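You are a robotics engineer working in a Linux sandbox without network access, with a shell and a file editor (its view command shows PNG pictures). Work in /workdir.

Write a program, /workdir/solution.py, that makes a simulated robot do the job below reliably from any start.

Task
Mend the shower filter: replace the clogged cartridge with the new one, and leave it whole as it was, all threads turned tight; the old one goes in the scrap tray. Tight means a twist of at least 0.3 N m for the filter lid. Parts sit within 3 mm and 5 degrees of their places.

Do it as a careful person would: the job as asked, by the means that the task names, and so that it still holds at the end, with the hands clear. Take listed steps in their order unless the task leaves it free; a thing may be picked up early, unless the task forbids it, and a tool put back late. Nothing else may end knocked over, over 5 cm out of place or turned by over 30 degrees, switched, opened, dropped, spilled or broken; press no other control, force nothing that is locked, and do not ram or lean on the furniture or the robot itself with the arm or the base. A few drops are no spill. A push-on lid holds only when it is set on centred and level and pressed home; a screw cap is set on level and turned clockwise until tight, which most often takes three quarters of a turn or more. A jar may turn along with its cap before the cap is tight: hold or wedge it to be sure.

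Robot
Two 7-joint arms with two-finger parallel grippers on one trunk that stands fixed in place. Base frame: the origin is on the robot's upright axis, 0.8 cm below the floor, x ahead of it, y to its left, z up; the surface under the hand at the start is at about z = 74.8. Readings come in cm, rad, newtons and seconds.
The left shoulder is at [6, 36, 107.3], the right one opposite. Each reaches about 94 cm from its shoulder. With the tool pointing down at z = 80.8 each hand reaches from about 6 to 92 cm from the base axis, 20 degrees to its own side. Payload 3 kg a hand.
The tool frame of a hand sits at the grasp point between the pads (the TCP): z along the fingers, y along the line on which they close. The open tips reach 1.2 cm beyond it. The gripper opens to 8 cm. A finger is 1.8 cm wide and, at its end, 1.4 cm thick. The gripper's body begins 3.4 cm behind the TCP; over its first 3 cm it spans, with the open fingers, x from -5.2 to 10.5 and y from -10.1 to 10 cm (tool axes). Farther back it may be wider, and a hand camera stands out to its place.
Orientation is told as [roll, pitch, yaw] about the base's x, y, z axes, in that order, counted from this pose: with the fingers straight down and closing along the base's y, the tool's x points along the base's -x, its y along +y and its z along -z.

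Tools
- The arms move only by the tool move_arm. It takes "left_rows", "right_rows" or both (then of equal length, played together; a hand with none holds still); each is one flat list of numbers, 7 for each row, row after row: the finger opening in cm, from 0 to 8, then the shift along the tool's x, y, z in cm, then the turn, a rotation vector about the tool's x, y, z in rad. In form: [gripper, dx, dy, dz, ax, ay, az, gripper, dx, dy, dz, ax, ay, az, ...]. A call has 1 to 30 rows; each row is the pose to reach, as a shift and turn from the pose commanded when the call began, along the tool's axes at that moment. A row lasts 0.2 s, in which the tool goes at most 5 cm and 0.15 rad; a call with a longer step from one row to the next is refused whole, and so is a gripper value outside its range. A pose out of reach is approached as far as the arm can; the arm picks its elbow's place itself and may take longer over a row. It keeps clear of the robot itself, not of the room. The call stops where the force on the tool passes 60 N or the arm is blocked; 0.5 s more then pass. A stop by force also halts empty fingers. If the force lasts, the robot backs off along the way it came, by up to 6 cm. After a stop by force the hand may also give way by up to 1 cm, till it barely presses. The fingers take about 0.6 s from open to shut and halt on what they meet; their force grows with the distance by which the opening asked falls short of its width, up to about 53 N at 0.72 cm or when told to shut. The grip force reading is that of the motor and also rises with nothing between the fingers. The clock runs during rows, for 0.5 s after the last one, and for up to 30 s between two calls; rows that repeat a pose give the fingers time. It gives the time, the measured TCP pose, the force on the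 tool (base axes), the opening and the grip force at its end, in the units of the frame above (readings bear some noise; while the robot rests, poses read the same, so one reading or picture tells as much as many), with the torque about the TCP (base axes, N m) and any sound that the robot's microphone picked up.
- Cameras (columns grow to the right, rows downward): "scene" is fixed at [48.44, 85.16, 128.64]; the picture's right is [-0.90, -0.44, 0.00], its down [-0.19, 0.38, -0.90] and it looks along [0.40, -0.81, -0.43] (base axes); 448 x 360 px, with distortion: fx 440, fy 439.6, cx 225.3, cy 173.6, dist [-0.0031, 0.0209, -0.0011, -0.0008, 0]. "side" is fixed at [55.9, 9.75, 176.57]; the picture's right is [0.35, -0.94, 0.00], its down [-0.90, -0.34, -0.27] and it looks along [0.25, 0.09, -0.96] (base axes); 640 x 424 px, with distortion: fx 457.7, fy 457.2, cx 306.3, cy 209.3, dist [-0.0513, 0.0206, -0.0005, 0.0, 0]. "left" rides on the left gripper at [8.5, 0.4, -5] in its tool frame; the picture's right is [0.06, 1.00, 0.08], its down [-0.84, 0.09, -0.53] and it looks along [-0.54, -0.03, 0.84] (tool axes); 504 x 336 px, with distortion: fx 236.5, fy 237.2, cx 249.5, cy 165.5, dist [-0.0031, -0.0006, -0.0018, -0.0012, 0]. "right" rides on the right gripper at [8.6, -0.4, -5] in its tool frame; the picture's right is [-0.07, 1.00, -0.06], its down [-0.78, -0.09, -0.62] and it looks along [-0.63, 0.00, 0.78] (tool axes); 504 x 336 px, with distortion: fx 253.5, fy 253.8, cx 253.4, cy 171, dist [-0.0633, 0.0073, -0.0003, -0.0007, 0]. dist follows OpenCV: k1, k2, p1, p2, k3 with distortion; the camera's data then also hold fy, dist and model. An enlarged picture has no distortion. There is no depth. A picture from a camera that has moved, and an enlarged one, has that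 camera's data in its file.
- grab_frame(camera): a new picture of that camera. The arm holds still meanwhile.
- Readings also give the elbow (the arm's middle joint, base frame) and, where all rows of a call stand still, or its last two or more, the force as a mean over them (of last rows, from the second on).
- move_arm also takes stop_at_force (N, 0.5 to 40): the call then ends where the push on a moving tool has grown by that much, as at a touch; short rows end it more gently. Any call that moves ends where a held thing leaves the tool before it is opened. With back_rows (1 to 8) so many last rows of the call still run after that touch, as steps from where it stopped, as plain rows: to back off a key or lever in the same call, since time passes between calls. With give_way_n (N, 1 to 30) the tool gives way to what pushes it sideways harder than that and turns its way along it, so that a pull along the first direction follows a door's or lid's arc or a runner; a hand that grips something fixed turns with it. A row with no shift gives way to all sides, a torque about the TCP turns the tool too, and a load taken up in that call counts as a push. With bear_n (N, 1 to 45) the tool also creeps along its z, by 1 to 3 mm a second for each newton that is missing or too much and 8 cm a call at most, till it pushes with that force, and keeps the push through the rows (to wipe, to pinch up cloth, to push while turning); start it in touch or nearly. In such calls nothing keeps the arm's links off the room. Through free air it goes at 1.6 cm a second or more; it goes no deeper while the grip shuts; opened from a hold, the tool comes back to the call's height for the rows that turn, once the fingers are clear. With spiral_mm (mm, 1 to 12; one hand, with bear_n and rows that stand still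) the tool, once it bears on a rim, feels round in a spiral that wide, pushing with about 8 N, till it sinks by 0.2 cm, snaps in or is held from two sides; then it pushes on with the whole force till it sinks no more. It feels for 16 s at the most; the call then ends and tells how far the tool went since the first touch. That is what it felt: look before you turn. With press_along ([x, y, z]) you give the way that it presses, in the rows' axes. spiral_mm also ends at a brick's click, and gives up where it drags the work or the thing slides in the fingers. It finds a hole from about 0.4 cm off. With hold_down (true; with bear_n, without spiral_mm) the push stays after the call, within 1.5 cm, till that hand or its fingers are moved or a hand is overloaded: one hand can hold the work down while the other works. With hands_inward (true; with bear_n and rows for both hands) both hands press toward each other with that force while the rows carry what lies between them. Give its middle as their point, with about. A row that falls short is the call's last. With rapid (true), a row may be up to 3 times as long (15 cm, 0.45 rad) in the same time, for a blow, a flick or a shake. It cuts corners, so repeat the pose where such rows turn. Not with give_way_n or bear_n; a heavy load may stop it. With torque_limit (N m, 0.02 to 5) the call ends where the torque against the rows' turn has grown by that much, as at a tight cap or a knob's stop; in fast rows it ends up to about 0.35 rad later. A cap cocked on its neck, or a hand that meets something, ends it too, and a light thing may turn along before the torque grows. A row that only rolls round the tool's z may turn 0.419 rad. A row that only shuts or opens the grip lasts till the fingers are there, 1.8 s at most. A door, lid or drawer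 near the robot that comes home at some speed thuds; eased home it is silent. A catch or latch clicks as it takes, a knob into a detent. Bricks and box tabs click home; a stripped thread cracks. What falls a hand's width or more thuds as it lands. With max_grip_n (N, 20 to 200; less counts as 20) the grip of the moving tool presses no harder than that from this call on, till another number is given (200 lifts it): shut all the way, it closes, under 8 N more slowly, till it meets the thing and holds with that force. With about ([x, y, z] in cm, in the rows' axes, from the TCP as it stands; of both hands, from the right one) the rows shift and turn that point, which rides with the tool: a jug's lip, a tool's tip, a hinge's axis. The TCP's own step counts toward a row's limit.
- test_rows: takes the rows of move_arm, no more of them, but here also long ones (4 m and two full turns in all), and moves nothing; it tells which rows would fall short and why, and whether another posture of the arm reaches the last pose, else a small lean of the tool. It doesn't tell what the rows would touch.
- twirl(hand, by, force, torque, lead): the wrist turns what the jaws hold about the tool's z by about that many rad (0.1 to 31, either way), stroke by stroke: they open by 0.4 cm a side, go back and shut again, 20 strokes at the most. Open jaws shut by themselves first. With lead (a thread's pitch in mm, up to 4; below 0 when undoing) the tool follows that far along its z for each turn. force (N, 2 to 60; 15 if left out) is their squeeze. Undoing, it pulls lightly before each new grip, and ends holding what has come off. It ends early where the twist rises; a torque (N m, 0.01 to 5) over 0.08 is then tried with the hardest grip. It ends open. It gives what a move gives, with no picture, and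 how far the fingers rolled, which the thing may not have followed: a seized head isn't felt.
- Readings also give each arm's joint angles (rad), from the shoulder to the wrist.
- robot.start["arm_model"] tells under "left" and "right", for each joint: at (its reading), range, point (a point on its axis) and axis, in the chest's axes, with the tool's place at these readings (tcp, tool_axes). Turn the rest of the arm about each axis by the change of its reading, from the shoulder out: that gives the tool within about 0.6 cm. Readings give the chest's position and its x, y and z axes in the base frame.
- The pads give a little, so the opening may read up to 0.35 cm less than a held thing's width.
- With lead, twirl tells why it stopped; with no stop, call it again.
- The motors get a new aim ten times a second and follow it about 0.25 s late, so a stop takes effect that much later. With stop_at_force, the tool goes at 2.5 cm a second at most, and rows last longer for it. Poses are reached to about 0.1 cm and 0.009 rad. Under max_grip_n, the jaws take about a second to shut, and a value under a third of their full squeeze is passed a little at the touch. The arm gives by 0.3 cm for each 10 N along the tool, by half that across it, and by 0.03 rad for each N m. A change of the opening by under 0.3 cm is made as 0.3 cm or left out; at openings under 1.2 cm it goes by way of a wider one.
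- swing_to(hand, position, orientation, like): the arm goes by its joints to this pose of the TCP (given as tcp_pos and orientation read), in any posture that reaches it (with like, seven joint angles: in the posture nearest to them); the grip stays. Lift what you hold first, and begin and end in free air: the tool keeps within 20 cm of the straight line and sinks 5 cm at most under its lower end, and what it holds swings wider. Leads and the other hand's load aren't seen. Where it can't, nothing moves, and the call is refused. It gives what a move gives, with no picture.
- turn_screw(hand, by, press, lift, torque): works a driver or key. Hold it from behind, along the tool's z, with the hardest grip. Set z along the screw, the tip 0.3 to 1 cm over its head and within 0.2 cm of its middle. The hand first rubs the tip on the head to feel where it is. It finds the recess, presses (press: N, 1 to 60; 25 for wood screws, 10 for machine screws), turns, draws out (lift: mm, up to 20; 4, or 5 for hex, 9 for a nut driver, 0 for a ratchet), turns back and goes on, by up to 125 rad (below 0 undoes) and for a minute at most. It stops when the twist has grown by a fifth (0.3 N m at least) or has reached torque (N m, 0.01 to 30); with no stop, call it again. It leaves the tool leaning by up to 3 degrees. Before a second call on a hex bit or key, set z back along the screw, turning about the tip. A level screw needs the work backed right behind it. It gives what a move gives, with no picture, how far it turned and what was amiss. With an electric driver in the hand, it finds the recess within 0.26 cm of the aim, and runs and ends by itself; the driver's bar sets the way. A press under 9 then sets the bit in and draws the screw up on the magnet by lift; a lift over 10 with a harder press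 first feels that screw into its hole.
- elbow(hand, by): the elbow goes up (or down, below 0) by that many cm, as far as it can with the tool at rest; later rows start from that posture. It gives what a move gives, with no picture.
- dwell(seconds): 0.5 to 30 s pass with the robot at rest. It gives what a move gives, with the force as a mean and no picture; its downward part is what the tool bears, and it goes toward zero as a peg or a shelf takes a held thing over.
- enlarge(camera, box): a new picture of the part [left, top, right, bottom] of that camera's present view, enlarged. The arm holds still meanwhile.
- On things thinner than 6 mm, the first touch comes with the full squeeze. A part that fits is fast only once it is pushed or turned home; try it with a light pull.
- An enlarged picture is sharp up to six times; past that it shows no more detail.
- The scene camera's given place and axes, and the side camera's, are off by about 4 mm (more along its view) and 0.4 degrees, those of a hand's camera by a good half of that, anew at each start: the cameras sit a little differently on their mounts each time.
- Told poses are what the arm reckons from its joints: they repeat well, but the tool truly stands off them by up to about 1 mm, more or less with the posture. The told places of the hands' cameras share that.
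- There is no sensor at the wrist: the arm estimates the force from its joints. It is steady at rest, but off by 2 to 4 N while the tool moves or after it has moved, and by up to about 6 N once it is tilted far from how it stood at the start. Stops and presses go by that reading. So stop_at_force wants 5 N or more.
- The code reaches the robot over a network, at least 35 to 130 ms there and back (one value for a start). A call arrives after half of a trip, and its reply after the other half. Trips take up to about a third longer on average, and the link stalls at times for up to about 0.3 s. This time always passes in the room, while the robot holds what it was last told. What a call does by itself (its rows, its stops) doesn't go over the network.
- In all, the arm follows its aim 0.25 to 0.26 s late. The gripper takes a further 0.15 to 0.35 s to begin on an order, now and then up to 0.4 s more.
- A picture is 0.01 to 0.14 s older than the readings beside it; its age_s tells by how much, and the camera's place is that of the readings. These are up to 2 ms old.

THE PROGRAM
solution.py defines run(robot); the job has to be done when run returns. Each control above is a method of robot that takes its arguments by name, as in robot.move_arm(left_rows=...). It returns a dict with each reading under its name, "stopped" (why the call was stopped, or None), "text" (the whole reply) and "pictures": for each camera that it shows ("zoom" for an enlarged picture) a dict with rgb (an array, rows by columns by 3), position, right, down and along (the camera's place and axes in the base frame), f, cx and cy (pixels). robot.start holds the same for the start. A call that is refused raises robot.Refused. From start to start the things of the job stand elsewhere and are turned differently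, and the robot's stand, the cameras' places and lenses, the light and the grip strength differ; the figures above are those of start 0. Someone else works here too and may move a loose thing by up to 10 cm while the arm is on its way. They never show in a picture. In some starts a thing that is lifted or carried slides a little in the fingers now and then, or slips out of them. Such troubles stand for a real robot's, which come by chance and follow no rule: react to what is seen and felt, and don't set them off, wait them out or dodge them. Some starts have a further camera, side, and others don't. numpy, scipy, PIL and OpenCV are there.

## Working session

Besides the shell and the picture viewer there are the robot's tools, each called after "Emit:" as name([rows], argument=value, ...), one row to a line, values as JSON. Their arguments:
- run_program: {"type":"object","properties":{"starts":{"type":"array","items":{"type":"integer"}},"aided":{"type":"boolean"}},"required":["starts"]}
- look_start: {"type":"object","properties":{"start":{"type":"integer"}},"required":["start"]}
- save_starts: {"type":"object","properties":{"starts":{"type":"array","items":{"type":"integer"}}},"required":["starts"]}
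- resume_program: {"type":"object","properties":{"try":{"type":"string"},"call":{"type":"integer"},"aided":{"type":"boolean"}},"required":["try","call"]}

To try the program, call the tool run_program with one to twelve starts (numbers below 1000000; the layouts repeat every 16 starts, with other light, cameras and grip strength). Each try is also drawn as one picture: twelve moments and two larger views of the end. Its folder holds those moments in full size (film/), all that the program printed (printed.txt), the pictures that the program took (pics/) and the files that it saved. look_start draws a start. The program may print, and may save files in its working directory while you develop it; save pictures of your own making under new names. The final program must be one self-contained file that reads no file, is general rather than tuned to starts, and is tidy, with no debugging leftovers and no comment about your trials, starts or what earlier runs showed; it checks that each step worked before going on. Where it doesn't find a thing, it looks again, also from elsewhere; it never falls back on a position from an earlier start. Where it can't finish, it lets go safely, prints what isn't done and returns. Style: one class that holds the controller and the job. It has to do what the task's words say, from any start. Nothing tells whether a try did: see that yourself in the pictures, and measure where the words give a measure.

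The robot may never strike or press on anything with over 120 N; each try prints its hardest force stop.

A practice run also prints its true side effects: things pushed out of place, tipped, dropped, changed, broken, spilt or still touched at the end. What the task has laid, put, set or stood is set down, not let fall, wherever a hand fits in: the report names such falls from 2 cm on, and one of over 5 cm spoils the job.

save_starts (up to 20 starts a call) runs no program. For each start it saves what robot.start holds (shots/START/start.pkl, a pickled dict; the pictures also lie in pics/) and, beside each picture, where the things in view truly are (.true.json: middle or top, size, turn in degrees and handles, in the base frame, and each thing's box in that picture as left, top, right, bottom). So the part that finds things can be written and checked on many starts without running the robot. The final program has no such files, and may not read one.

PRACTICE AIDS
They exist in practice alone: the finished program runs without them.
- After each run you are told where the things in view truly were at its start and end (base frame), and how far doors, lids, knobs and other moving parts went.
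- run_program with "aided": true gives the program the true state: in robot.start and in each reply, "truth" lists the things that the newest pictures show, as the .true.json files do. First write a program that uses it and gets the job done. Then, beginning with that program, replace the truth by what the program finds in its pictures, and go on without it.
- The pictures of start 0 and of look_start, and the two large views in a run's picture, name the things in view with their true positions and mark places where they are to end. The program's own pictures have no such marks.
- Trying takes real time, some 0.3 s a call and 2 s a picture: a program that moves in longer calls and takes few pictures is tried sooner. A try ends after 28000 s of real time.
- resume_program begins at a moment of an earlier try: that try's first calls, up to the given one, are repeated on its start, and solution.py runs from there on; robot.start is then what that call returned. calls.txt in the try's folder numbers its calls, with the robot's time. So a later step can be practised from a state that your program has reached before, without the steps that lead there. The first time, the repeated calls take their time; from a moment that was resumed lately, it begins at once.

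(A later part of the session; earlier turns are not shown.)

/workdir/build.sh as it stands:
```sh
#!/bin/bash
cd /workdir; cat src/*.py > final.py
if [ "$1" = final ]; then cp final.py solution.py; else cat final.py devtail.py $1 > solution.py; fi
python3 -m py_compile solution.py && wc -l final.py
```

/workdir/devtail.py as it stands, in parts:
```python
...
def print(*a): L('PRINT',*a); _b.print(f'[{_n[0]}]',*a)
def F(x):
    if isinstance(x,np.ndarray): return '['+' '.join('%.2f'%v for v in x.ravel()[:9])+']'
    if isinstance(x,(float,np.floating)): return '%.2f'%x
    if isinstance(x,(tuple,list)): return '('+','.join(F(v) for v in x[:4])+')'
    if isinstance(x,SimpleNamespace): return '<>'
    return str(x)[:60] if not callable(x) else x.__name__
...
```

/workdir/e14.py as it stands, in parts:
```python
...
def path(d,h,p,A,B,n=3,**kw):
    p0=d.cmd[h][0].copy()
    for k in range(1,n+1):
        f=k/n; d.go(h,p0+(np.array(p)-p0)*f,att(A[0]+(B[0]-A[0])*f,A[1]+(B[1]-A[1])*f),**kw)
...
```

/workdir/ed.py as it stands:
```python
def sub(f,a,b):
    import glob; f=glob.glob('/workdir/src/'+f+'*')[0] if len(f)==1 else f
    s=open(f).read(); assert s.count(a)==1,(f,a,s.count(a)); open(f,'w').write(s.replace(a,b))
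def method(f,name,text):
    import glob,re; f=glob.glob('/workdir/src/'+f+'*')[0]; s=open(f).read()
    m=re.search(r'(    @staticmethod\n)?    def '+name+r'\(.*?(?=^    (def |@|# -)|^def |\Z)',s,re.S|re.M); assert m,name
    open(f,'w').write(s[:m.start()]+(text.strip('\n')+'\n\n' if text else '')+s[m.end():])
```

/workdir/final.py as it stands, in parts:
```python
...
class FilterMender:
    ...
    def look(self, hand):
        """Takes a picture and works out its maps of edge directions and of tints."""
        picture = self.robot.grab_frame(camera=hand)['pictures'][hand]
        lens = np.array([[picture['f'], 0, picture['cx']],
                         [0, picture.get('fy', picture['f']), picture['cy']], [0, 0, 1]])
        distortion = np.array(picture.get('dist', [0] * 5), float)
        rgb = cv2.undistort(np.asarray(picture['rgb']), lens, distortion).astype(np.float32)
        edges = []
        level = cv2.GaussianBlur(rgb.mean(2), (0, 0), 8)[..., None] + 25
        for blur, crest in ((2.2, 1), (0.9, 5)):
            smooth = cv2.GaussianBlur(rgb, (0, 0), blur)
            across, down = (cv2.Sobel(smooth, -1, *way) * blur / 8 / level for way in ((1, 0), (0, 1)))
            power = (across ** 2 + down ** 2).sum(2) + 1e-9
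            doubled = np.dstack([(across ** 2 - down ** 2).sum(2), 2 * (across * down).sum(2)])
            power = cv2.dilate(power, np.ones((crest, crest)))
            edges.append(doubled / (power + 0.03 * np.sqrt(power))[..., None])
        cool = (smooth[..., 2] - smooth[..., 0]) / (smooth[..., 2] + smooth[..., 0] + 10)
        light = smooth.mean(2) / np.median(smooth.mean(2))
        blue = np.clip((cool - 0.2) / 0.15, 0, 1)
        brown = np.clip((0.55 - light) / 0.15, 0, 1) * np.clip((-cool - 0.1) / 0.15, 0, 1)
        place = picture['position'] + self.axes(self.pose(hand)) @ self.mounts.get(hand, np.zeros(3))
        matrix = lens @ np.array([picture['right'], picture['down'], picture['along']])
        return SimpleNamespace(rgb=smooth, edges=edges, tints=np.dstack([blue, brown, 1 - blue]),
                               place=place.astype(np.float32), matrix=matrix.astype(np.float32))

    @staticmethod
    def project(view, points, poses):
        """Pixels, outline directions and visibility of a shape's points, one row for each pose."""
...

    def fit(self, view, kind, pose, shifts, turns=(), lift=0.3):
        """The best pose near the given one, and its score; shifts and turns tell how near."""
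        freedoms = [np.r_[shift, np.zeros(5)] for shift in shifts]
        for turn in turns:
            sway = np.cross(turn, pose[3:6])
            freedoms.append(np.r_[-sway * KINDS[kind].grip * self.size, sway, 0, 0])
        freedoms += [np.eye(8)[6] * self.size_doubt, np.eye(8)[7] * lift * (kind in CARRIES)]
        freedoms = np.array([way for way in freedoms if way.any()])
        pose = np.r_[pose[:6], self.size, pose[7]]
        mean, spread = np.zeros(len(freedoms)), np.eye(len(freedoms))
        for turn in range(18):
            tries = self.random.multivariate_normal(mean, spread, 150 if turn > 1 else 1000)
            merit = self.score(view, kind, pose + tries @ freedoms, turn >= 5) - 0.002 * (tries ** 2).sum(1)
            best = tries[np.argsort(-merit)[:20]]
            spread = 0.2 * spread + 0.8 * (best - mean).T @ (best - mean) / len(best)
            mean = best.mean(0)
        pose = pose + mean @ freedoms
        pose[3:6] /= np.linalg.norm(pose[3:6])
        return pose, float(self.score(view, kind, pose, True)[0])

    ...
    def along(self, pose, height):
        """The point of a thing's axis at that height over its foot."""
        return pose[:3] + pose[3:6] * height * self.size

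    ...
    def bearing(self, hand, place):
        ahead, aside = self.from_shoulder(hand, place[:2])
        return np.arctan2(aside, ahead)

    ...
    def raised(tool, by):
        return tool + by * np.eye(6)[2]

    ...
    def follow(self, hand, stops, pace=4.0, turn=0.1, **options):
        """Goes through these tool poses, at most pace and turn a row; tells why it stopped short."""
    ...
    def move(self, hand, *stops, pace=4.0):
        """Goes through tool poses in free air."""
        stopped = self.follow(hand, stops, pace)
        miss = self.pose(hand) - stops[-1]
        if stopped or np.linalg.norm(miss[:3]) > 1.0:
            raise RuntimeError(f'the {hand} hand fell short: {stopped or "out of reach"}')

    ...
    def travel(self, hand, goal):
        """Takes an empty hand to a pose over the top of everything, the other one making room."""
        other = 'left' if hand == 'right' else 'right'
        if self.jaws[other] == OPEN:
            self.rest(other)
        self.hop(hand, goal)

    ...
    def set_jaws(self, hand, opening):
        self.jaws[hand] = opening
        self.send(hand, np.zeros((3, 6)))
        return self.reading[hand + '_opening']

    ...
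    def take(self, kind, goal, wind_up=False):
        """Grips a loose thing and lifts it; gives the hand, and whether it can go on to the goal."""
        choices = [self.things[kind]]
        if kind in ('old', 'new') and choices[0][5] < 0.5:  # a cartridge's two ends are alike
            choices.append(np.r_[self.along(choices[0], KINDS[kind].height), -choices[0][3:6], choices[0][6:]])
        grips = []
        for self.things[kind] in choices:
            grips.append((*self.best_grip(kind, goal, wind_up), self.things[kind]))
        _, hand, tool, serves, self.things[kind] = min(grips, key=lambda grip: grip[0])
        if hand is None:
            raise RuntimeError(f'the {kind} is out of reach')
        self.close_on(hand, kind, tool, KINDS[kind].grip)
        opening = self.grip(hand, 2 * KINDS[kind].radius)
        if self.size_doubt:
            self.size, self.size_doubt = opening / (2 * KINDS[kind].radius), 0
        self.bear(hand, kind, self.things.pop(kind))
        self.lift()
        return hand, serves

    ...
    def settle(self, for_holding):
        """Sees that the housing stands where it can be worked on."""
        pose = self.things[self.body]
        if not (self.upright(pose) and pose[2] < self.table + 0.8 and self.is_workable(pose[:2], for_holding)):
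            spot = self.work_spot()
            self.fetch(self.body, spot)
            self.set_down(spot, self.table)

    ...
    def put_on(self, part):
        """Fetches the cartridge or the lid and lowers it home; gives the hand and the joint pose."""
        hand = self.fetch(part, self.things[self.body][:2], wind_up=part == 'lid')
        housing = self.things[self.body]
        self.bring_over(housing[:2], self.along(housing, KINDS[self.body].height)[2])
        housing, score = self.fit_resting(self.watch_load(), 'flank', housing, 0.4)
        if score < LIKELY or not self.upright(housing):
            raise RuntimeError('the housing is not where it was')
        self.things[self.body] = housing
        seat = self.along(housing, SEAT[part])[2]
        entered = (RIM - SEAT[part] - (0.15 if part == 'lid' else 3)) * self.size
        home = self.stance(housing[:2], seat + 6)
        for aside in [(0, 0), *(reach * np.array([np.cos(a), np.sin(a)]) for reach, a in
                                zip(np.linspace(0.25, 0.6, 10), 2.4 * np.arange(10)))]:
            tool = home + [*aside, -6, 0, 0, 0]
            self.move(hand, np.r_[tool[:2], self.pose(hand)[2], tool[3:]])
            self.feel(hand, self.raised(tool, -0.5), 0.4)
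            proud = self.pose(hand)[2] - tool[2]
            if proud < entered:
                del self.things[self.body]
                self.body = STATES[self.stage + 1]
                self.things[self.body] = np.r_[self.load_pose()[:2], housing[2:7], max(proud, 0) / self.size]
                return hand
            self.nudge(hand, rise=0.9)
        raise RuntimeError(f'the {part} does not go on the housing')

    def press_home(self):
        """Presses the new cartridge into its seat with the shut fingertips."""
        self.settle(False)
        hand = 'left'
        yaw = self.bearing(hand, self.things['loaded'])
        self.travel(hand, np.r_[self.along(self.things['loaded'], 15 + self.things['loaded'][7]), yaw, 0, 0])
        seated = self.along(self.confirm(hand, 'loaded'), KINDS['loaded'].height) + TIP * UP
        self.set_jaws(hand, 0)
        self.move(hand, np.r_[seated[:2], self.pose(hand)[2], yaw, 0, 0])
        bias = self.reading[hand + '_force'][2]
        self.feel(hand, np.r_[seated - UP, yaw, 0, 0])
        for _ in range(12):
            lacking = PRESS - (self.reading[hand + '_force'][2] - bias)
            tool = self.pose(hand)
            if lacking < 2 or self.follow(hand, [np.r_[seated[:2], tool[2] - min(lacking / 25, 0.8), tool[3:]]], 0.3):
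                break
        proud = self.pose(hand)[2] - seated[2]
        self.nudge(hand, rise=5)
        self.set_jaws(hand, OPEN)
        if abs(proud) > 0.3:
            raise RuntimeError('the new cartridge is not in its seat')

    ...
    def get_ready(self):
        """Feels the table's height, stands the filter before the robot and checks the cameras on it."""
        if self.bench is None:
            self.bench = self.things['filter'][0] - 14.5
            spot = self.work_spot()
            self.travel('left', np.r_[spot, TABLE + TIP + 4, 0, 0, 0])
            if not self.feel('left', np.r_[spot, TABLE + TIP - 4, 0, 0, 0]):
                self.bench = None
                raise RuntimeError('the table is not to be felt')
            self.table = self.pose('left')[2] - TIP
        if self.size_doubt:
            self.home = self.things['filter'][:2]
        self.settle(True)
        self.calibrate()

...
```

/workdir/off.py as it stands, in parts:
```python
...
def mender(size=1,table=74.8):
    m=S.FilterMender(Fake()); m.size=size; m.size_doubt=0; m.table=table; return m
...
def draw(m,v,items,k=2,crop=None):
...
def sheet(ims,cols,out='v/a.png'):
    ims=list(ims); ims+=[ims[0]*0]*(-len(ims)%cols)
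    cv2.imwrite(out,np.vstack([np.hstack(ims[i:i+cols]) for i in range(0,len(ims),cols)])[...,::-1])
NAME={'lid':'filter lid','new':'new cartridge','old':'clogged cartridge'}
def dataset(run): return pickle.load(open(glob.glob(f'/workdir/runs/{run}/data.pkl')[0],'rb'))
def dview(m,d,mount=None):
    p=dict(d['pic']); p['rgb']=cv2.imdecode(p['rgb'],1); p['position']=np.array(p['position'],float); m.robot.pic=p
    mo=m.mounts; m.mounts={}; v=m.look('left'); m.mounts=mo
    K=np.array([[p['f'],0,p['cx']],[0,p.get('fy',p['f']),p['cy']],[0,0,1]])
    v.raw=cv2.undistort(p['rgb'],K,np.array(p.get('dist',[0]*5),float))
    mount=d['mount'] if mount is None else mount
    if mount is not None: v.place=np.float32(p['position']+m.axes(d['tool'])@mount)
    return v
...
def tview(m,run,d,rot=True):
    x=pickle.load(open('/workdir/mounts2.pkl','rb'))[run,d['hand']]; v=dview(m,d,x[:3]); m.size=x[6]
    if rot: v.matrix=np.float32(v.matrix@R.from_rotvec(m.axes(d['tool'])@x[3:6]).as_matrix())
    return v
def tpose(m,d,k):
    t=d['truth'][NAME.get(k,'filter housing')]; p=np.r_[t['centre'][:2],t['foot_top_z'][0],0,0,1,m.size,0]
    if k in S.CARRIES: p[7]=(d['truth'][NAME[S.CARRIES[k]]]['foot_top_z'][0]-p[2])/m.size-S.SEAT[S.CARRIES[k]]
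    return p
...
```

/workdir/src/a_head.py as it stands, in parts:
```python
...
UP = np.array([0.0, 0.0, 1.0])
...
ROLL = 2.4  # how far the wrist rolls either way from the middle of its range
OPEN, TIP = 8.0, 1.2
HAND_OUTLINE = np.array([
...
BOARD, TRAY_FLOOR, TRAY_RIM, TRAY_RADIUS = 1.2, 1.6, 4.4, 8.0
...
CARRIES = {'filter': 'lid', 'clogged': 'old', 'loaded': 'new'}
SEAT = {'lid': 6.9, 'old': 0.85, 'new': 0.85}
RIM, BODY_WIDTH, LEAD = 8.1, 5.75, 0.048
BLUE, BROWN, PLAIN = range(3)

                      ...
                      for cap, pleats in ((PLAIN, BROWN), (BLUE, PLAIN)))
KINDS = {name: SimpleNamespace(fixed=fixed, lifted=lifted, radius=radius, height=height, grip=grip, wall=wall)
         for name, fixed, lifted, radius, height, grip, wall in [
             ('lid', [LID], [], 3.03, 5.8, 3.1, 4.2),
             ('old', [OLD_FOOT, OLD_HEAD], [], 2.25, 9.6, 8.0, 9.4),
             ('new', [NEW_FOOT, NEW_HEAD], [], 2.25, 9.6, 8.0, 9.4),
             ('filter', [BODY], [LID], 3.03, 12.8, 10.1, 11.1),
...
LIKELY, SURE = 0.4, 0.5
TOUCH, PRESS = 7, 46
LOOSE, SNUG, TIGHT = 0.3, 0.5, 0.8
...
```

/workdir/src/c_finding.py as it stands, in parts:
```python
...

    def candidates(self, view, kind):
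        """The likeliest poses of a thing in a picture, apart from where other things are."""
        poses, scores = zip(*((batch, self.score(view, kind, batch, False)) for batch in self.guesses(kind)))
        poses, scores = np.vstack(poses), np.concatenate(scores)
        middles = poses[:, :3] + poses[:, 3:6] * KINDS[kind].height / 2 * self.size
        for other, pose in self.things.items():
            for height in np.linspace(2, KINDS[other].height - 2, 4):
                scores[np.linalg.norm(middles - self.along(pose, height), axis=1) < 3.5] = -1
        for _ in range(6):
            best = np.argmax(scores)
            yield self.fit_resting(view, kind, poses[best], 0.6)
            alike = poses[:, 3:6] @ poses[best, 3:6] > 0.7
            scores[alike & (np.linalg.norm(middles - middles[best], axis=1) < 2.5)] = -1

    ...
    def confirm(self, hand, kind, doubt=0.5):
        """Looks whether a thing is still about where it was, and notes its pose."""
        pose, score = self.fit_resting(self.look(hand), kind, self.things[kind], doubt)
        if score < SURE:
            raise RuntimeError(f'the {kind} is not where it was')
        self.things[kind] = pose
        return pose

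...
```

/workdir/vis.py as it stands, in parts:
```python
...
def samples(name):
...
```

```bash
cd /workdir && python3 - <<'EOF'
from ed import *
method('d','feel','''
    def feel(self, hand, goal, pace=0.3, force=TOUCH):
        """Goes gently toward a pose; tells whether it met something. One stop alone may be noise."""
        last = None
        for _ in range(8):
            if not self.follow(hand, [goal], pace, stop_at_force=force):
                return False
            here = self.pose(hand)[:3]
            if last is not None and np.linalg.norm(here - last) < 0.2:
                break
            last, pace = here, 0.2
        return True
''')
sub('f','''        entered = (RIM - SEAT[part] - (0.15 if part == 'lid' else 3)) * self.size
''','''        entered = (KINDS[self.body].height - SEAT[part] - 1) * self.size
''')
sub('f','''        for aside in [(0, 0), *(reach * np.array([np.cos(a), np.sin(a)]) for reach, a in
                                zip(np.linspace(0.25, 0.6, 10), 2.4 * np.arange(10)))]:
            tool = home + [*aside, -6, 0, 0, 0]
''','''        for tried in range(9):
            aside = 0.2 * np.sqrt(tried) * np.array([np.cos(2.4 * tried), np.sin(2.4 * tried)])
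            tool = home + [*aside, -6, 0, 0, 0]
''')
sub('f','''            proud = self.pose(hand)[2] - tool[2]
            if proud < entered:''','''            if part == 'new':
                self.feel(hand, self.raised(tool, -1), 0.3, PUSH)
            proud = self.pose(hand)[2] - tool[2]
            if proud < entered:''')
method('f','press_home','''
    def press_home(self):
        """Presses the new cartridge into its seat with the shut fingertips."""
        self.settle(False)
        pose = self.things['loaded']
        yaw = self.bearing('left', pose)
        self.travel('left', np.r_[self.along(pose, 15 + pose[7]), yaw, 0, 0])
        seated = np.r_[self.along(self.confirm('left', 'loaded'), KINDS['loaded'].height) + TIP * UP, yaw, 0, 0]
        above = self.raised(seated, self.pose('left')[2] - seated[2])
        self.set_jaws('left', 0)
        self.move('left', above)
        self.feel('left', self.raised(seated, -1))
        self.feel('left', self.raised(seated, -2.5), 0.2, PRESS)
        proud = self.pose('left')[2] - seated[2]
        self.move('left', above, pace=1.5)
        self.set_jaws('left', OPEN)
        if abs(proud) > 0.35:
            raise RuntimeError('the new cartridge is not in its seat')
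''')
sub('a','TOUCH, PRESS = 7, 46','TOUCH, PUSH, PRESS = 7, 24, 40')
sub('e','opening / (2 * KINDS[kind].radius), 0','(opening + PAD_GIVE) / (2 * KINDS[kind].radius), 0')
sub('a','OPEN, TIP = 8.0, 1.2','OPEN, TIP, PAD_GIVE = 8.0, 1.2, 0.03')
sub('g','''            self.table = self.pose('left')[2] - TIP
''','''            self.table = self.pose('left')[2] - TIP
            for pose in filter(self.upright, self.things.values()):
                pose[2:6] = self.table + BOARD, *UP
''')
EOF
./build.sh; python3 - <<'EOF'
import sys; sys.path.insert(0,'/workdir')
from off import *
np.set_printoptions(precision=1,suppress=True,linewidth=200)
for run in ('021_start4','020_start0'):
  D=dataset(run)
  for i,d in enumerate(D):
    if i>17: t=d['truth']['filter lid']; print(i,d['n'],d['hand'],d['tool'],t['centre'],t['tilt'],t['n'],[(f[0],f[3]) for f in d['fits']][:1])
EOF
```

```text
1058 final.py
18 111 right [66.  -0.1 89.2  3.7 -0.  -0. ] [66.3, 0.1, 88.8] 0 111 [('lid', 'watch_load')]
19 119 right [ 59.1 -17.  105.4  -0.   -0.   -0. ] [62.1, -14.7, 77.2] 147 119 []
20 120 left [ 59.   17.  105.5   0.    0.   -0. ] [62.1, -14.7, 77.2] 147 120 []
21 123 left [63.7  1.6 96.6 -0.5 -0.   0. ] [62.1, -14.7, 77.2] 147 123 [('filter', 'find')]
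22 126 right [ 58.9 -15.7  96.6   0.4  -0.    0. ] [62.1, -14.7, 77.2] 147 126 [('lid', 'find')]
23 127 right [ 58.9 -15.7  96.6   0.4  -0.    0. ] [62.1, -14.7, 77.2] 147 127 [('lid', 'find')]
24 128 right [ 58.9 -15.7  96.6   0.4  -0.    0. ] [62.1, -14.7, 77.2] 147 128 [('lid', 'find')]
25 131 left [73.3 31.9 96.5 -0.1 -0.   0. ] [62.1, -14.7, 77.2] 147 131 [('new', 'find')]
26 134 right [75.1 -6.9 96.4  0.4  0.  -0. ] [62.1, -14.7, 77.2] 147 134 []
27 136 right [ 62.2 -14.7  81.5   0.4  -0.    0. ] [62.1, -14.7, 77.2] 147 136 [('lid', 'confirm')]
28 143 right [ 59.  -17.  105.5   0.    0.   -0. ] [62.0, -14.7, 77.2] 146 143 []
29 144 left [ 58.9  17.  105.5  -0.   -0.    0. ] [62.0, -14.7, 77.2] 146 144 []
30 147 left [63.7  1.6 96.5 -0.5 -0.  -0. ] [62.0, -14.7, 77.2] 146 147 [('filter', 'find')]
31 150 right [ 58.2 -15.3  96.5   0.4  -0.    0. ] [62.0, -14.7, 77.2] 146 150 [('lid', 'find')]
32 151 right [ 58.2 -15.3  96.5   0.4  -0.    0. ] [62.0, -14.7, 77.2] 146 151 [('lid', 'find')]
33 153 right [ 59.1 -15.7  96.5   0.4  -0.   -0. ] [62.0, -14.7, 77.2] 146 153 [('lid', 'find')]
34 156 left [73.2 32.  96.5 -0.1 -0.  -0. ] [62.0, -14.7, 77.2] 146 156 [('new', 'find')]
35 159 right [75.1 -6.8 96.5  0.4  0.  -0. ] [62.0, -14.7, 77.2] 146 159 []
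36 161 right [ 62.  -14.8  81.6   0.4   0.   -0. ] [62.0, -14.7, 77.2] 146 161 [('lid', 'confirm')]
18 103 right [64.5  0.1 89.4  3.8  0.   0. ] [64.5, 0.2, 89.2] 0 103 [('lid', 'watch_load')]
19 105 right [ 63.6 -10.1  84.5   3.6   0.    0. ] [63.4, -10.4, 77.7] 0 105 [('lid', 'watch_load')]
20 113 right [ 59.  -17.  105.8  -0.   -0.   -0. ] [63.4, -10.4, 77.7] 0 113 []
21 114 left [ 59.   17.  105.8  -0.    0.   -0. ] [63.4, -10.4, 77.7] 0 114 []
22 117 left [61.9  1.8 96.8 -0.5  0.   0. ] [63.4, -10.4, 77.7] 0 117 [('filter', 'find')]
23 119 left [73.2 34.3 96.9 -0.  -0.  -0. ] [63.4, -10.4, 77.7] 0 119 [('new', 'find')]
24 122 right [75.3 -7.5 96.8  0.4 -0.   0. ] [63.4, -10.4, 77.7] 0 122 []
25 124 right [64.5  0.2 84.1 -1.   0.  -0. ] [63.4, -10.4, 77.7] 0 124 [('filter', 'confirm')]
```

```bash
cd /workdir && cat > cand.py <<'EOF'
from off import *
import sys,time
np.set_printoptions(precision=1,suppress=True,linewidth=200)
ims=[]
for a in sys.argv[1:]:
    run,i=a.split(','); d=dataset(run)[int(i)]; m=mender(d['size'],d['table']); v=dview(m,d); best=[]
    print(a,{k[:9]:(t['centre'],t['tilt']) for k,t in d['truth'].items() if 'board' not in k and 'leaf' not in k and 'tray' not in k})
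    for k in ('filter','clogged','housing','loaded','lid','old','new'):
        t0=time.time(); C=sorted(m.candidates(v,k),key=lambda c:-c[1]); best.append((k,C[0][0]))
        print('  %8s'%k,*['%.2f %s %d|'%(s,m.along(p,S.KINDS[k].height/2),np.degrees(np.arccos(p[5]))) for p,s in C[:3]],'%.1fs'%(time.time()-t0))
    ims.append(draw(m,v,[b for b in best if b[0] in('clogged','lid','new')],k=2))
sheet(ims,2 if len(ims)>1 else 1)
EOF
python3 cand.py 021_start4,19 021_start4,22 021_start4,21 020_start0,20 && python3 -c "
import cv2; a=cv2.imread('v/a.png'); cv2.imwrite('v/a.png',cv2.resize(a,None,fx=.75,fy=.75,interpolation=cv2.INTER_AREA))"
```

```text
021_start4,19 {'new cartr': ([75.3, 31.4, 80.3], 0), 'filter li': ([62.1, -14.7, 77.2], 147), 'filter ho': ([66.5, 0.0, 78.5], 0), 'clogged c': ([66.5, 0.0, 80.1], 0)}
    filter 0.64 [78.2 38.2 78.1] 91| 0.64 [79.5 40.5 77.2] 83| 0.55 [73.  35.6 77.5] 91| 1.2s
   clogged 0.70 [83.4 -4.2 78.7] 92| 0.68 [66.8  0.2 79.8] 0| 0.66 [75.5 39.9 77.6] 91| 1.2s
   housing 0.85 [ 61.3 -14.6  78.3] 14| 0.77 [83.8 -5.4 78.5] 93| 0.74 [80.1 41.3 76.7] 71| 0.8s
    loaded 0.61 [ 60.9 -14.6  80.2] 14| 0.54 [77.  35.7 77.6] 84| 0.52 [75.2 34.1 78.1] 90| 1.1s
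       lid 0.60 [ 61.5 -14.5  78. ] 16| 0.58 [85.1 46.9 78.8] 86| 0.57 [ 62.3 -14.5  77.5] 154| 1.5s
       old 0.64 [75.9 32.4 79.4] 0| 0.64 [84.  -4.7 77.3] 87| 0.57 [76.6 38.8 76.8] 90| 0.7s
       new 0.77 [ 60.  -15.   80.8] 14| 0.69 [76.6 33.6 79.4] 0| 0.55 [45.3  9.  76.8] 85| 0.8s
021_start4,22 {'new cartr': ([75.3, 31.4, 80.3], 0), 'filter li': ([62.1, -14.7, 77.2], 147), 'filter ho': ([66.5, 0.0, 78.5], 0), 'clogged c': ([66.5, 0.0, 80.1], 0)}
    filter 0.64 [46.9 11.7 77.2] 84| 0.61 [62.7 39.3 77.3] 91| 0.53 [ 60.8 -11.8  78.3] 94| 1.1s
   clogged 0.64 [83.  14.4 78.4] 99| 0.63 [81.9 13.5 79.1] 98| 0.55 [83.5 -4.7 78. ] 91| 1.1s
   housing 0.74 [45.8 11.  77.6] 83| 0.67 [96.5 68.2 77. ] 90| 0.64 [ 94.1 -25.1  78.1] 97| 0.7s
    loaded 0.61 [46.8  6.6 77.8] 89| 0.55 [62.9 38.8 77.5] 91| 0.53 [53.1 19.8 78. ] 89| 1.1s
       lid 0.67 [ 62.2 -13.8  76.8] 149| 0.59 [ 61.8 -14.   77.4] 18| 0.52 [ 62.4 -15.1  77.3] 93| 1.4s
       old 0.67 [44.9 13.5 76.3] 84| 0.59 [83.6 16.3 77.8] 96| 0.59 [81.8 -5.3 77. ] 83| 0.6s
       new 0.74 [ 59.9 -14.8  80.4] 19| 0.60 [77.2 35.  79.4] 0| 0.60 [77.  34.6 79.4] 0| 0.8s
021_start4,21 {'new cartr': ([75.3, 31.4, 80.3], 0), 'filter li': ([62.1, -14.7, 77.2], 147), 'filter ho': ([66.5, 0.0, 78.5], 0), 'clogged c': ([66.5, 0.0, 80.1], 0)}
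    filter 0.61 [ 89.2 -63.1  78.5] 99| 0.58 [76.3 27.3 78.1] 87| 0.57 [87.1 28.  77.9] 94| 1.2s
   clogged 0.76 [66.4  0.  79.8] 0| 0.62 [81.5 -3.4 77.8] 99| 0.62 [79.  -2.2 78.9] 97| 1.1s
   housing 0.68 [95.   2.  79.5] 100| 0.64 [66.7 -0.1 79.8] 0| 0.62 [ 77.2 -29.   79.1] 104| 0.8s
    loaded 0.55 [86.8 25.8 77.7] 104| 0.53 [ 72.9 -55.3  78.2] 87| 0.52 [75.3 25.3 77.8] 91| 1.1s
       lid 0.61 [71.4 -3.3 76.8] 150| 0.58 [69.3 -1.5 77.6] 154| 0.56 [ 62.2 -15.1  76.5] 144| 1.5s
       old 0.62 [82.  -2.4 77.5] 103| 0.61 [81.4 -2.4 78. ] 104| 0.49 [95.5  1.  77.3] 91| 0.6s
       new 0.44 [ 51.3 -31.6  78.1] 99| 0.40 [82.1 -2.4 77.5] 103| 0.38 [ 60.7 -20.9  77.8] 88| 0.6s
020_start0,20 {'new cartr': ([74.9, 33.3, 80.8], 0), 'filter li': ([63.4, -10.4, 77.7], 0), 'filter ho': ([64.5, 0.2, 78.9], 0), 'clogged c': ([64.5, 0.2, 80.4], 0)}
    filter 0.63 [86.5 27.6 78.5] 98| 0.57 [74.8 20.7 77.9] 97| 0.52 [95.9 33.7 78.6] 99| 1.2s
   clogged 0.81 [64.5  0.2 80.1] 0| 0.67 [81.3 -7.4 79.6] 92| 0.62 [86.6 26.1 78.6] 96| 1.2s
   housing 0.81 [64.5  0.2 78.9] 0| 0.69 [ 62.7 -10.8  78.5] 12| 0.66 [81.7 -8.3 79.2] 92| 0.9s
    loaded 0.61 [86.  25.4 78.8] 98| 0.57 [91.8 27.4 79.2] 99| 0.55 [77.6 21.  79.5] 106| 1.1s
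       lid 0.77 [ 63.8 -10.1  76.9] 134| 0.71 [ 63.3 -10.4  77.7] 0| 0.54 [63.9 -0.7 77.9] 148| 1.4s
       old 0.57 [80.1 -7.7 78.1] 89| 0.55 [84.9 -6.2 77.5] 86| 0.53 [80.7 26.8 76.9] 101| 0.6s
       new 0.53 [ 61.3 -11.7  81.6] 12| 0.46 [ 49.9 -33.   77.1] 85| 0.42 [ 51.  -43.1  77. ] 85| 0.7s
```

View /workdir/v/a.png

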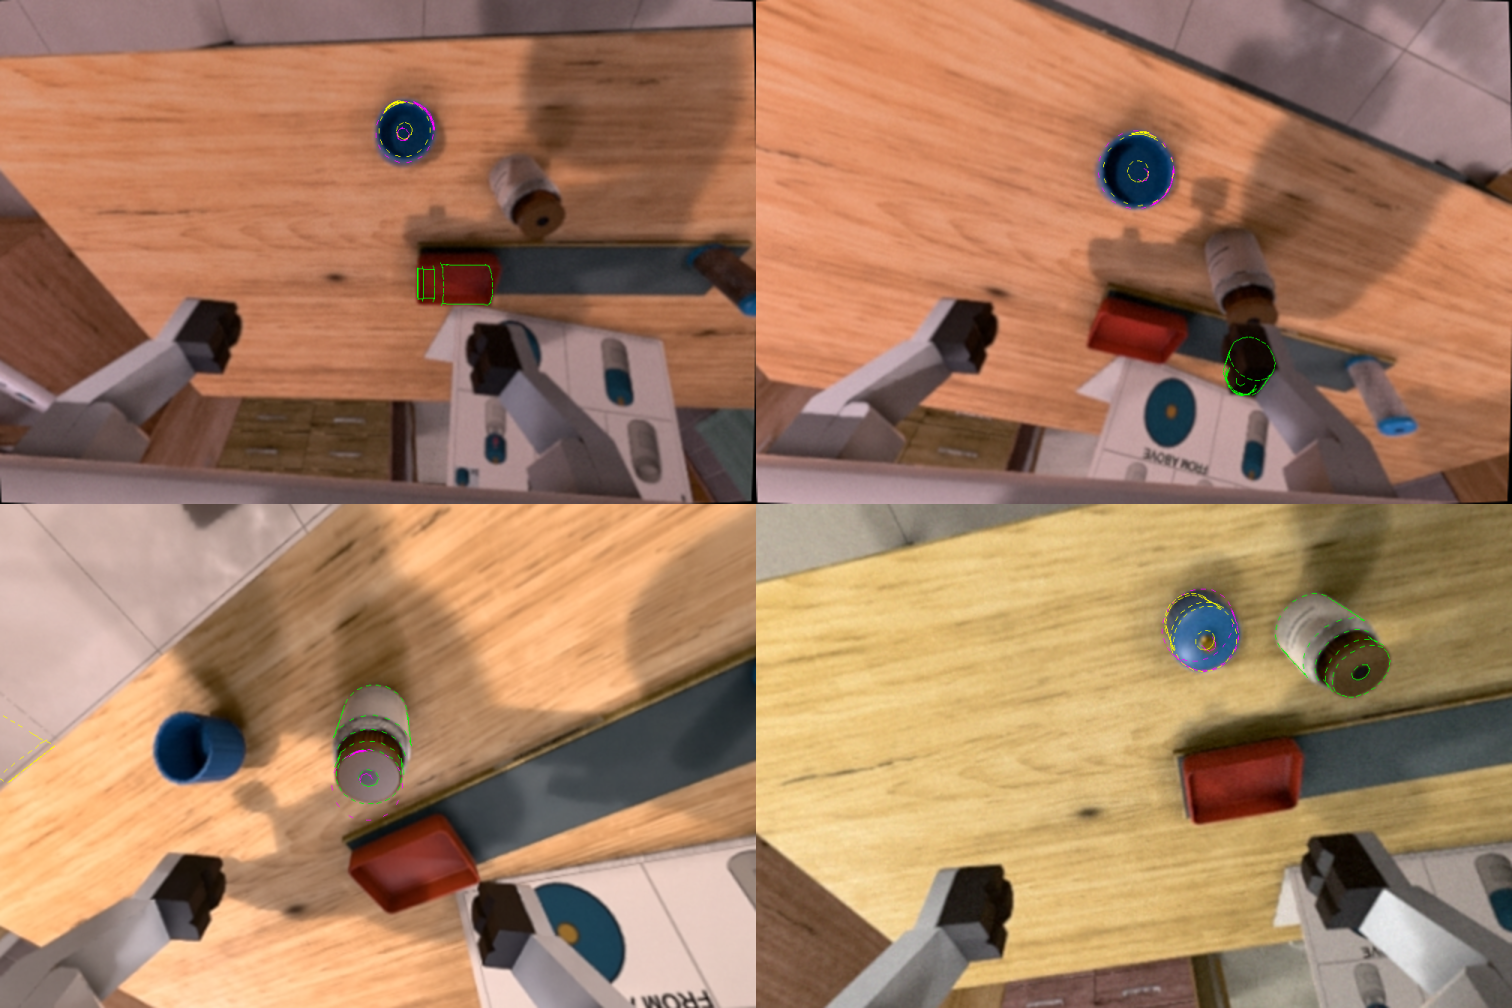

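```bash
cd /workdir && python3 - <<'EOF'
from ed import *
s=open('src/a_head.py').read()
a=s.index('BLUE, BROWN'); b=s.index('KINDS = {')
s=s[:a]+'''BLUE, BROWN, PALE, PLAIN = range(4)

# A shape has walls (radius, from, to, tint, view), rings (radius, height, view of the near half,
# and of the far one if it ever shows) and faces (radius, height, tint, view).
BELOW, ANY, ABOVE = -1, 0, 1  # from where a feature is in view
LID = ([(3.03, 0, 4.0, BLUE, ANY), (0.59, 4.7, 5.8, PLAIN, ABOVE)],
       [(3.02, 0, ANY, BELOW), (2.7, 0, BELOW, BELOW), (2.97, 3.63, ABOVE), (2.92, 4.25, ANY, ABOVE),
        (0.54, 5.83, ABOVE, ABOVE)],
       [(2.2, 4.4, BLUE, ABOVE), (1.0, 0, BLUE, BELOW)])
BODY = ([(2.92, 0.2, 6.9, PALE, ANY)], [(2.91, 0.2, ANY, BELOW)], [(1.5, 0, PALE, BELOW)])
NECK = ([], [(2.91, 6.9, ANY), (2.42, RIM, ABOVE)], [])
MOUTH = ([], [(2.91, 6.9, ANY), (2.42, RIM, ABOVE, ABOVE)], [(1.4, RIM, PLAIN, ABOVE)])
OLD_HEAD, NEW_HEAD = (([(2.25, 8.8, 9.4, cap, ANY), (2.16, 7.3, 8.8, pleats, ANY)],
                       [(2.25, 8.8, ANY), (2.08, 9.6, ANY, ABOVE), (0.61, 9.6, ABOVE, ABOVE)],
                       [(1.4, 9.6, cap, ABOVE)]) for cap, pleats in ((PLAIN, BROWN), (BLUE, PALE)))
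OLD_FOOT, NEW_FOOT = (([(2.25, 0.2, 0.8, cap, ANY), (2.16, 0.8, 7.3, pleats, ANY)],
                       [(2.14, 0.8, ANY), (2.24, 0.18, ANY, BELOW), (0.61, 0, BELOW, BELOW)],
                       [(1.4, 0, cap, BELOW)]) for cap, pleats in ((PLAIN, BROWN), (BLUE, PALE)))
'''+s[b:]
open('src/a_head.py','w').write(s)
method('b','sample','''
    @staticmethod
    def sample(kind):
        """Outline points and tinted points as (radius, height, angle, view, sort, lifted).

        Angles of -1 and 1 are the limbs as the camera sees them, and 0 faces the camera.
        """
        edges, tints = [], []
        for shape in KINDS[kind].fixed + KINDS[kind].lifted:
            walls, rings, faces = shape
            lifted = shape in KINDS[kind].lifted
            base = SEAT[CARRIES[kind]] if lifted else 0
            for radius, low, high, tint, view in walls:
                heights = np.linspace(low, high, int(np.ceil((high - low) * 1.5)) + 2)[1:-1] + base
                edges += product([radius], heights, [-1, 1], [view], [1], [lifted])
                heights = np.linspace(low, high, 5)[1:-1] + base
                tints += product([radius], heights, [-0.55, 0, 0.55], [view], [tint], [lifted])
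            for radius, height, *views in rings:
                for half, view in enumerate(views):
                    angles = np.linspace(-1, 1, (19 if radius > 1 else 7) + 6 * half)[1::2] + 2 * half
                    edges += product([radius], [height + base], (angles + 2) % 4 - 2, [view], [0], [lifted])
            for radius, height, tint, view in faces:
                tints += product([radius], [height + base], np.arange(-2, 2, 0.5), [view], [tint], [lifted])
        return np.array(edges, np.float32), np.array(tints, np.float32)
''')
sub('b','''        cool = (smooth[..., 2] - smooth[..., 0]) / (smooth[..., 2] + smooth[..., 0] + 10)
        light = smooth.mean(2) / np.median(smooth.mean(2))
        blue = np.clip((cool - 0.2) / 0.15, 0, 1)
        brown = np.clip((0.55 - light) / 0.15, 0, 1) * np.clip((-cool - 0.1) / 0.15, 0, 1)
''','')
sub('b','''tints=np.dstack([blue, brown, 1 - blue]),
                               place=place.astype(np.float32), matrix=matrix.astype(np.float32))
''','''tints=self.tints(smooth),
                               place=place.astype(np.float32), matrix=matrix.astype(np.float32))

    @staticmethod
    def tints(rgb):
        """How well each pixel goes with each tint."""
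        def ramp(value, none, full):
            return np.clip((value - none) / (full - none), 0, 1)

        red, green, blue = cv2.split(rgb)
        cool, ruddy = (blue - red) / (blue + red + 10), (red - green) / (red + green + 10)
        light = rgb.mean(2) / np.median(rgb.mean(2))
        plain = ramp(cool, 0.3, 0.15) * ramp(ruddy, 0.45, 0.35)
        brown = plain * ramp(light, 0.6, 0.45) * ramp(cool, -0.1, -0.25)
        pale = plain * ramp(light, 0.12, 0.25) * ramp(cool, -0.45, -0.3) * ramp(ruddy, 0.3, 0.2)
        return np.dstack([ramp(cool, 0.12, 0.27), brown, pale, plain])
''')
method('b','score','''
    def score(self, views, kind, poses, fine):
        """How well each pose agrees with the pictures' edges and tints."""
        poses = np.atleast_2d(poses).astype(np.float32)
        outline, tinted = self.samples[kind]
        wanted, total = tinted[:, 4].astype(int), 0
        for view in views:
            x, y, dx, dy, seen = self.project(view, outline, poses)
            edge = cv2.remap(view.edges[fine], x, y, cv2.INTER_LINEAR)
            along = (edge[..., 0] * (dy * dy - dx * dx) - 2 * edge[..., 1] * dx * dy) / (dx * dx + dy * dy + 1e-9)
            least = (outline[:, 3] == ANY).sum() * (0.8 if fine else 1.2)
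            edges = (along * seen).sum(1) / np.maximum(seen.sum(1), least)
            x, y, _, _, seen = self.project(view, tinted, poses)
            wrong = (1 - cv2.remap(view.tints, x, y, cv2.INTER_LINEAR)[:, np.arange(len(wanted)), wanted]) * seen
            shares = [wrong[:, wanted == tint].sum(1) / np.maximum(seen[:, wanted == tint].sum(1), 8)
                      for tint in set(wanted)]
            total += edges * (0.3 + 0.7 * np.prod(1 - np.square(shares), axis=0))
        return total / len(views)
''')
for f in 'b':
    import glob; p=glob.glob('src/b*')[0]; s=open(p).read(); a=s.index('    def fit(')
    s=s[:a]+s[a:].replace('self, view,','self, views,').replace('(view, kind','(views, kind'); open(p,'w').write(s)
EOF
./build.sh; python3 - <<'EOF'
import sys; sys.path.insert(0,'/workdir')
from off import *
np.set_printoptions(precision=2,suppress=True,linewidth=200)
m=mender(); acc={}
for run in ['020_start0','021_start1','021_start3','021_start4','021_start8']:
    for i,d in enumerate(dataset(run)):
        for k in {f[0] for f in d['fits'] if f[3]!='find' and np.linalg.norm(f[2][:3]-f[1][:3])<2}:
            if (run[-1],i) in (('0',25),('8',31),('8',32),('3',31),('3',32)) or (k=='old' and i==22) or d['truth'][NAME.get(k,'filter housing')]['tilt']: continue
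            v=tview(m,run,d); P=m.samples[k][1]; x,y,_,_,seen=m.project(v,P,np.float32(tpose(m,d,k)[None]))
            c=cv2.remap(v.rgb,x,y,1)[0]; r,g,b=c.T; F=np.c_[(b-r)/(b+r+10),(r-g)/(r+g+10),c.mean(1)/np.median(v.rgb.mean(2)),cv2.remap(v.tints,x,y,1)[0][np.arange(len(P)),P[:,4].astype(int)]]
            for p,f,s in zip(P,F,seen[0]):
                if s: acc.setdefault((int(p[4]),round(float(p[0]),2)),[]).append(f)
for k in sorted(acc): A=np.array(acc[k]); print(k,len(A),*[np.percentile(A[:,j],[3,50,97]) for j in range(3)],'%.2f'%A[:,3].mean())
EOF
```

```text
1071 final.py
(0, 1.4) 108 [-0.08  0.27  0.69] [-0.57 -0.13  0.05] [0.13 0.59 1.27] 0.65
(0, 2.2) 786 [-0.69  0.43  0.78] [-0.71 -0.32  0.25] [0.18 0.49 1.21] 0.72
(0, 2.25) 270 [-0.14  0.39  0.59] [-0.47 -0.25  0.08] [0.28 0.5  0.75] 0.82
(0, 3.03) 1017 [0.02 0.34 0.57] [-0.48 -0.24  0.02] [0.26 0.46 0.73] 0.79
(1, 2.16) 171 [-0.83 -0.72 -0.56] [0.18 0.24 0.37] [0.14 0.29 0.43] 0.98
(2, 2.16) 270 [-0.28 -0.09  0.05] [-0.03  0.04  0.11] [0.25 0.64 0.85] 0.98
(2, 2.92) 936 [-0.2  -0.12 -0.06] [0.01 0.07 0.13] [0.65 1.02 1.73] 1.00
(3, 0.59) 738 [-0.84 -0.64 -0.25] [0.07 0.17 0.29] [0.22 0.43 1.37] 1.00
(3, 1.4) 48 [-0.41 -0.29 -0.22] [0.07 0.11 0.15] [0.39 0.59 0.74] 1.00
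(3, 2.25) 171 [-0.82 -0.58 -0.33] [0.12 0.2  0.5 ] [0.07 0.34 0.6 ] 0.86
```

```bash
cd /workdir && python3 - <<'EOF'
import sys; sys.path.insert(0,'/workdir')
from off import *
np.set_printoptions(precision=2,suppress=True,linewidth=200,floatmode='fixed')
m=mender()
print(open('shots/1/pics/000_right.true.json').read()[:600])
for run in ['020_start0','021_start1','021_start3','021_start4','021_start8']:
  for hand in S.SIDE:
    acc={}
    for i,d in enumerate(dataset(run)):
        if d['hand']!=hand: continue
        for k in {f[0] for f in d['fits'] if f[3]=='confirm' and f[0]=='filter' and abs(f[2][7])<1}:
            v=tview(m,run,d); P=m.samples[k][1]; x,y,_,_,seen=m.project(v,P,np.float32(tpose(m,d,k)[None]))
            c=np.vstack([cv2.remap(v.rgb,x,y,1)[0],np.median(v.rgb.reshape(-1,3),0)]); r,g,b=c.T; F=(b-r)/(b+r+10)
            acc.setdefault('table',[]).append(F[-1])
            for p,f,s in zip(P,F,seen[0]):
                if s and p[0]>1: acc.setdefault('%.2f'%p[0],[]).append(f)
    print(run,hand,*[(k,np.percentile(a,[10,50,90])) for k,a in acc.items()])
EOF
```

```text
{"time_s": 0.0, "things": [{"name": "new cartridge", "centre": [77.6, 34.0, 80.0], "size": [4.4, 4.4, 9.3], "yaw": 126.0, "tilt": 0, "foot_top_z": [75.4, 84.7], "box": [491, 184, 519, 221]}, {"name": "filter lid", "centre": [80.3, 11.2, 85.1], "size": [5.9, 5.9, 5.7], "yaw": 141.0, "tilt": 0, "foot_top_z": [82.3, 88.0], "box": [374, 214, 431, 267]}, {"name": "scrap tray", "top": [82.5, -8.2, 75.7], "size": [12.0, 7.6], "yaw": 93.0}, {"name": "scrap tray", "centre": [82.5, -8.2, 76.8], "size": [13.0, 8.6, 2.8], "yaw": 93.0, "tilt": 0, "foot_top_z": [75.4, 78.2], "box": [219, 186, 303, 236]}, {"
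020_start0 right ('table', array([-0.23, -0.22, -0.21])) ('2.92', array([-0.14, -0.12, -0.10])) ('3.03', array([0.10, 0.28, 0.43])) ('2.20', array([0.01, 0.51, 0.72]))
020_start0 left ('table', array([-0.25, -0.20, -0.12])) ('2.92', array([-0.15, -0.10, -0.06])) ('3.03', array([0.10, 0.38, 0.53])) ('2.20', array([0.17, 0.52, 0.65]))
021_start1 right ('table', array([-0.28, -0.25, -0.21])) ('2.92', array([-0.15, -0.13, -0.11])) ('3.03', array([0.16, 0.34, 0.48])) ('2.20', array([0.23, 0.64, 0.78]))
021_start1 left ('table', array([-0.25, -0.23, -0.18])) ('2.92', array([-0.18, -0.11, -0.07])) ('3.03', array([0.20, 0.45, 0.54])) ('2.20', array([0.15, 0.52, 0.66]))
021_start3 right ('table', array([-0.15, -0.15, -0.13])) ('2.92', array([-0.13, -0.10, -0.07])) ('3.03', array([0.12, 0.29, 0.45])) ('2.20', array([0.15, 0.57, 0.78]))
021_start3 left ('table', array([-0.17, -0.15, -0.11])) ('2.92', array([-0.17, -0.09, -0.06])) ('3.03', array([0.20, 0.42, 0.53])) ('2.20', array([-0.04,  0.42,  0.67]))
021_start4 right ('table', array([-0.27, -0.26, -0.23])) ('2.92', array([-0.18, -0.16, -0.14])) ('3.03', array([0.08, 0.31, 0.46])) ('2.20', array([-0.09,  0.55,  0.80]))
021_start4 left ('table', array([-0.26, -0.23, -0.17])) ('2.92', array([-0.18, -0.12, -0.09])) ('3.03', array([0.14, 0.42, 0.54])) ('2.20', array([0.14, 0.54, 0.62]))
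021_start8 right ('table', array([-0.24, -0.22, -0.17])) ('2.92', array([-0.17, -0.13, -0.10])) ('3.03', array([0.06, 0.20, 0.35])) ('2.20', array([-0.22,  0.24,  0.53]))
021_start8 left ('table', array([-0.27, -0.23, -0.22])) ('2.92', array([-0.22, -0.19, -0.16])) ('3.03', array([0.01, 0.24, 0.32])) ('2.20', array([-0.02,  0.19,  0.45]))
```

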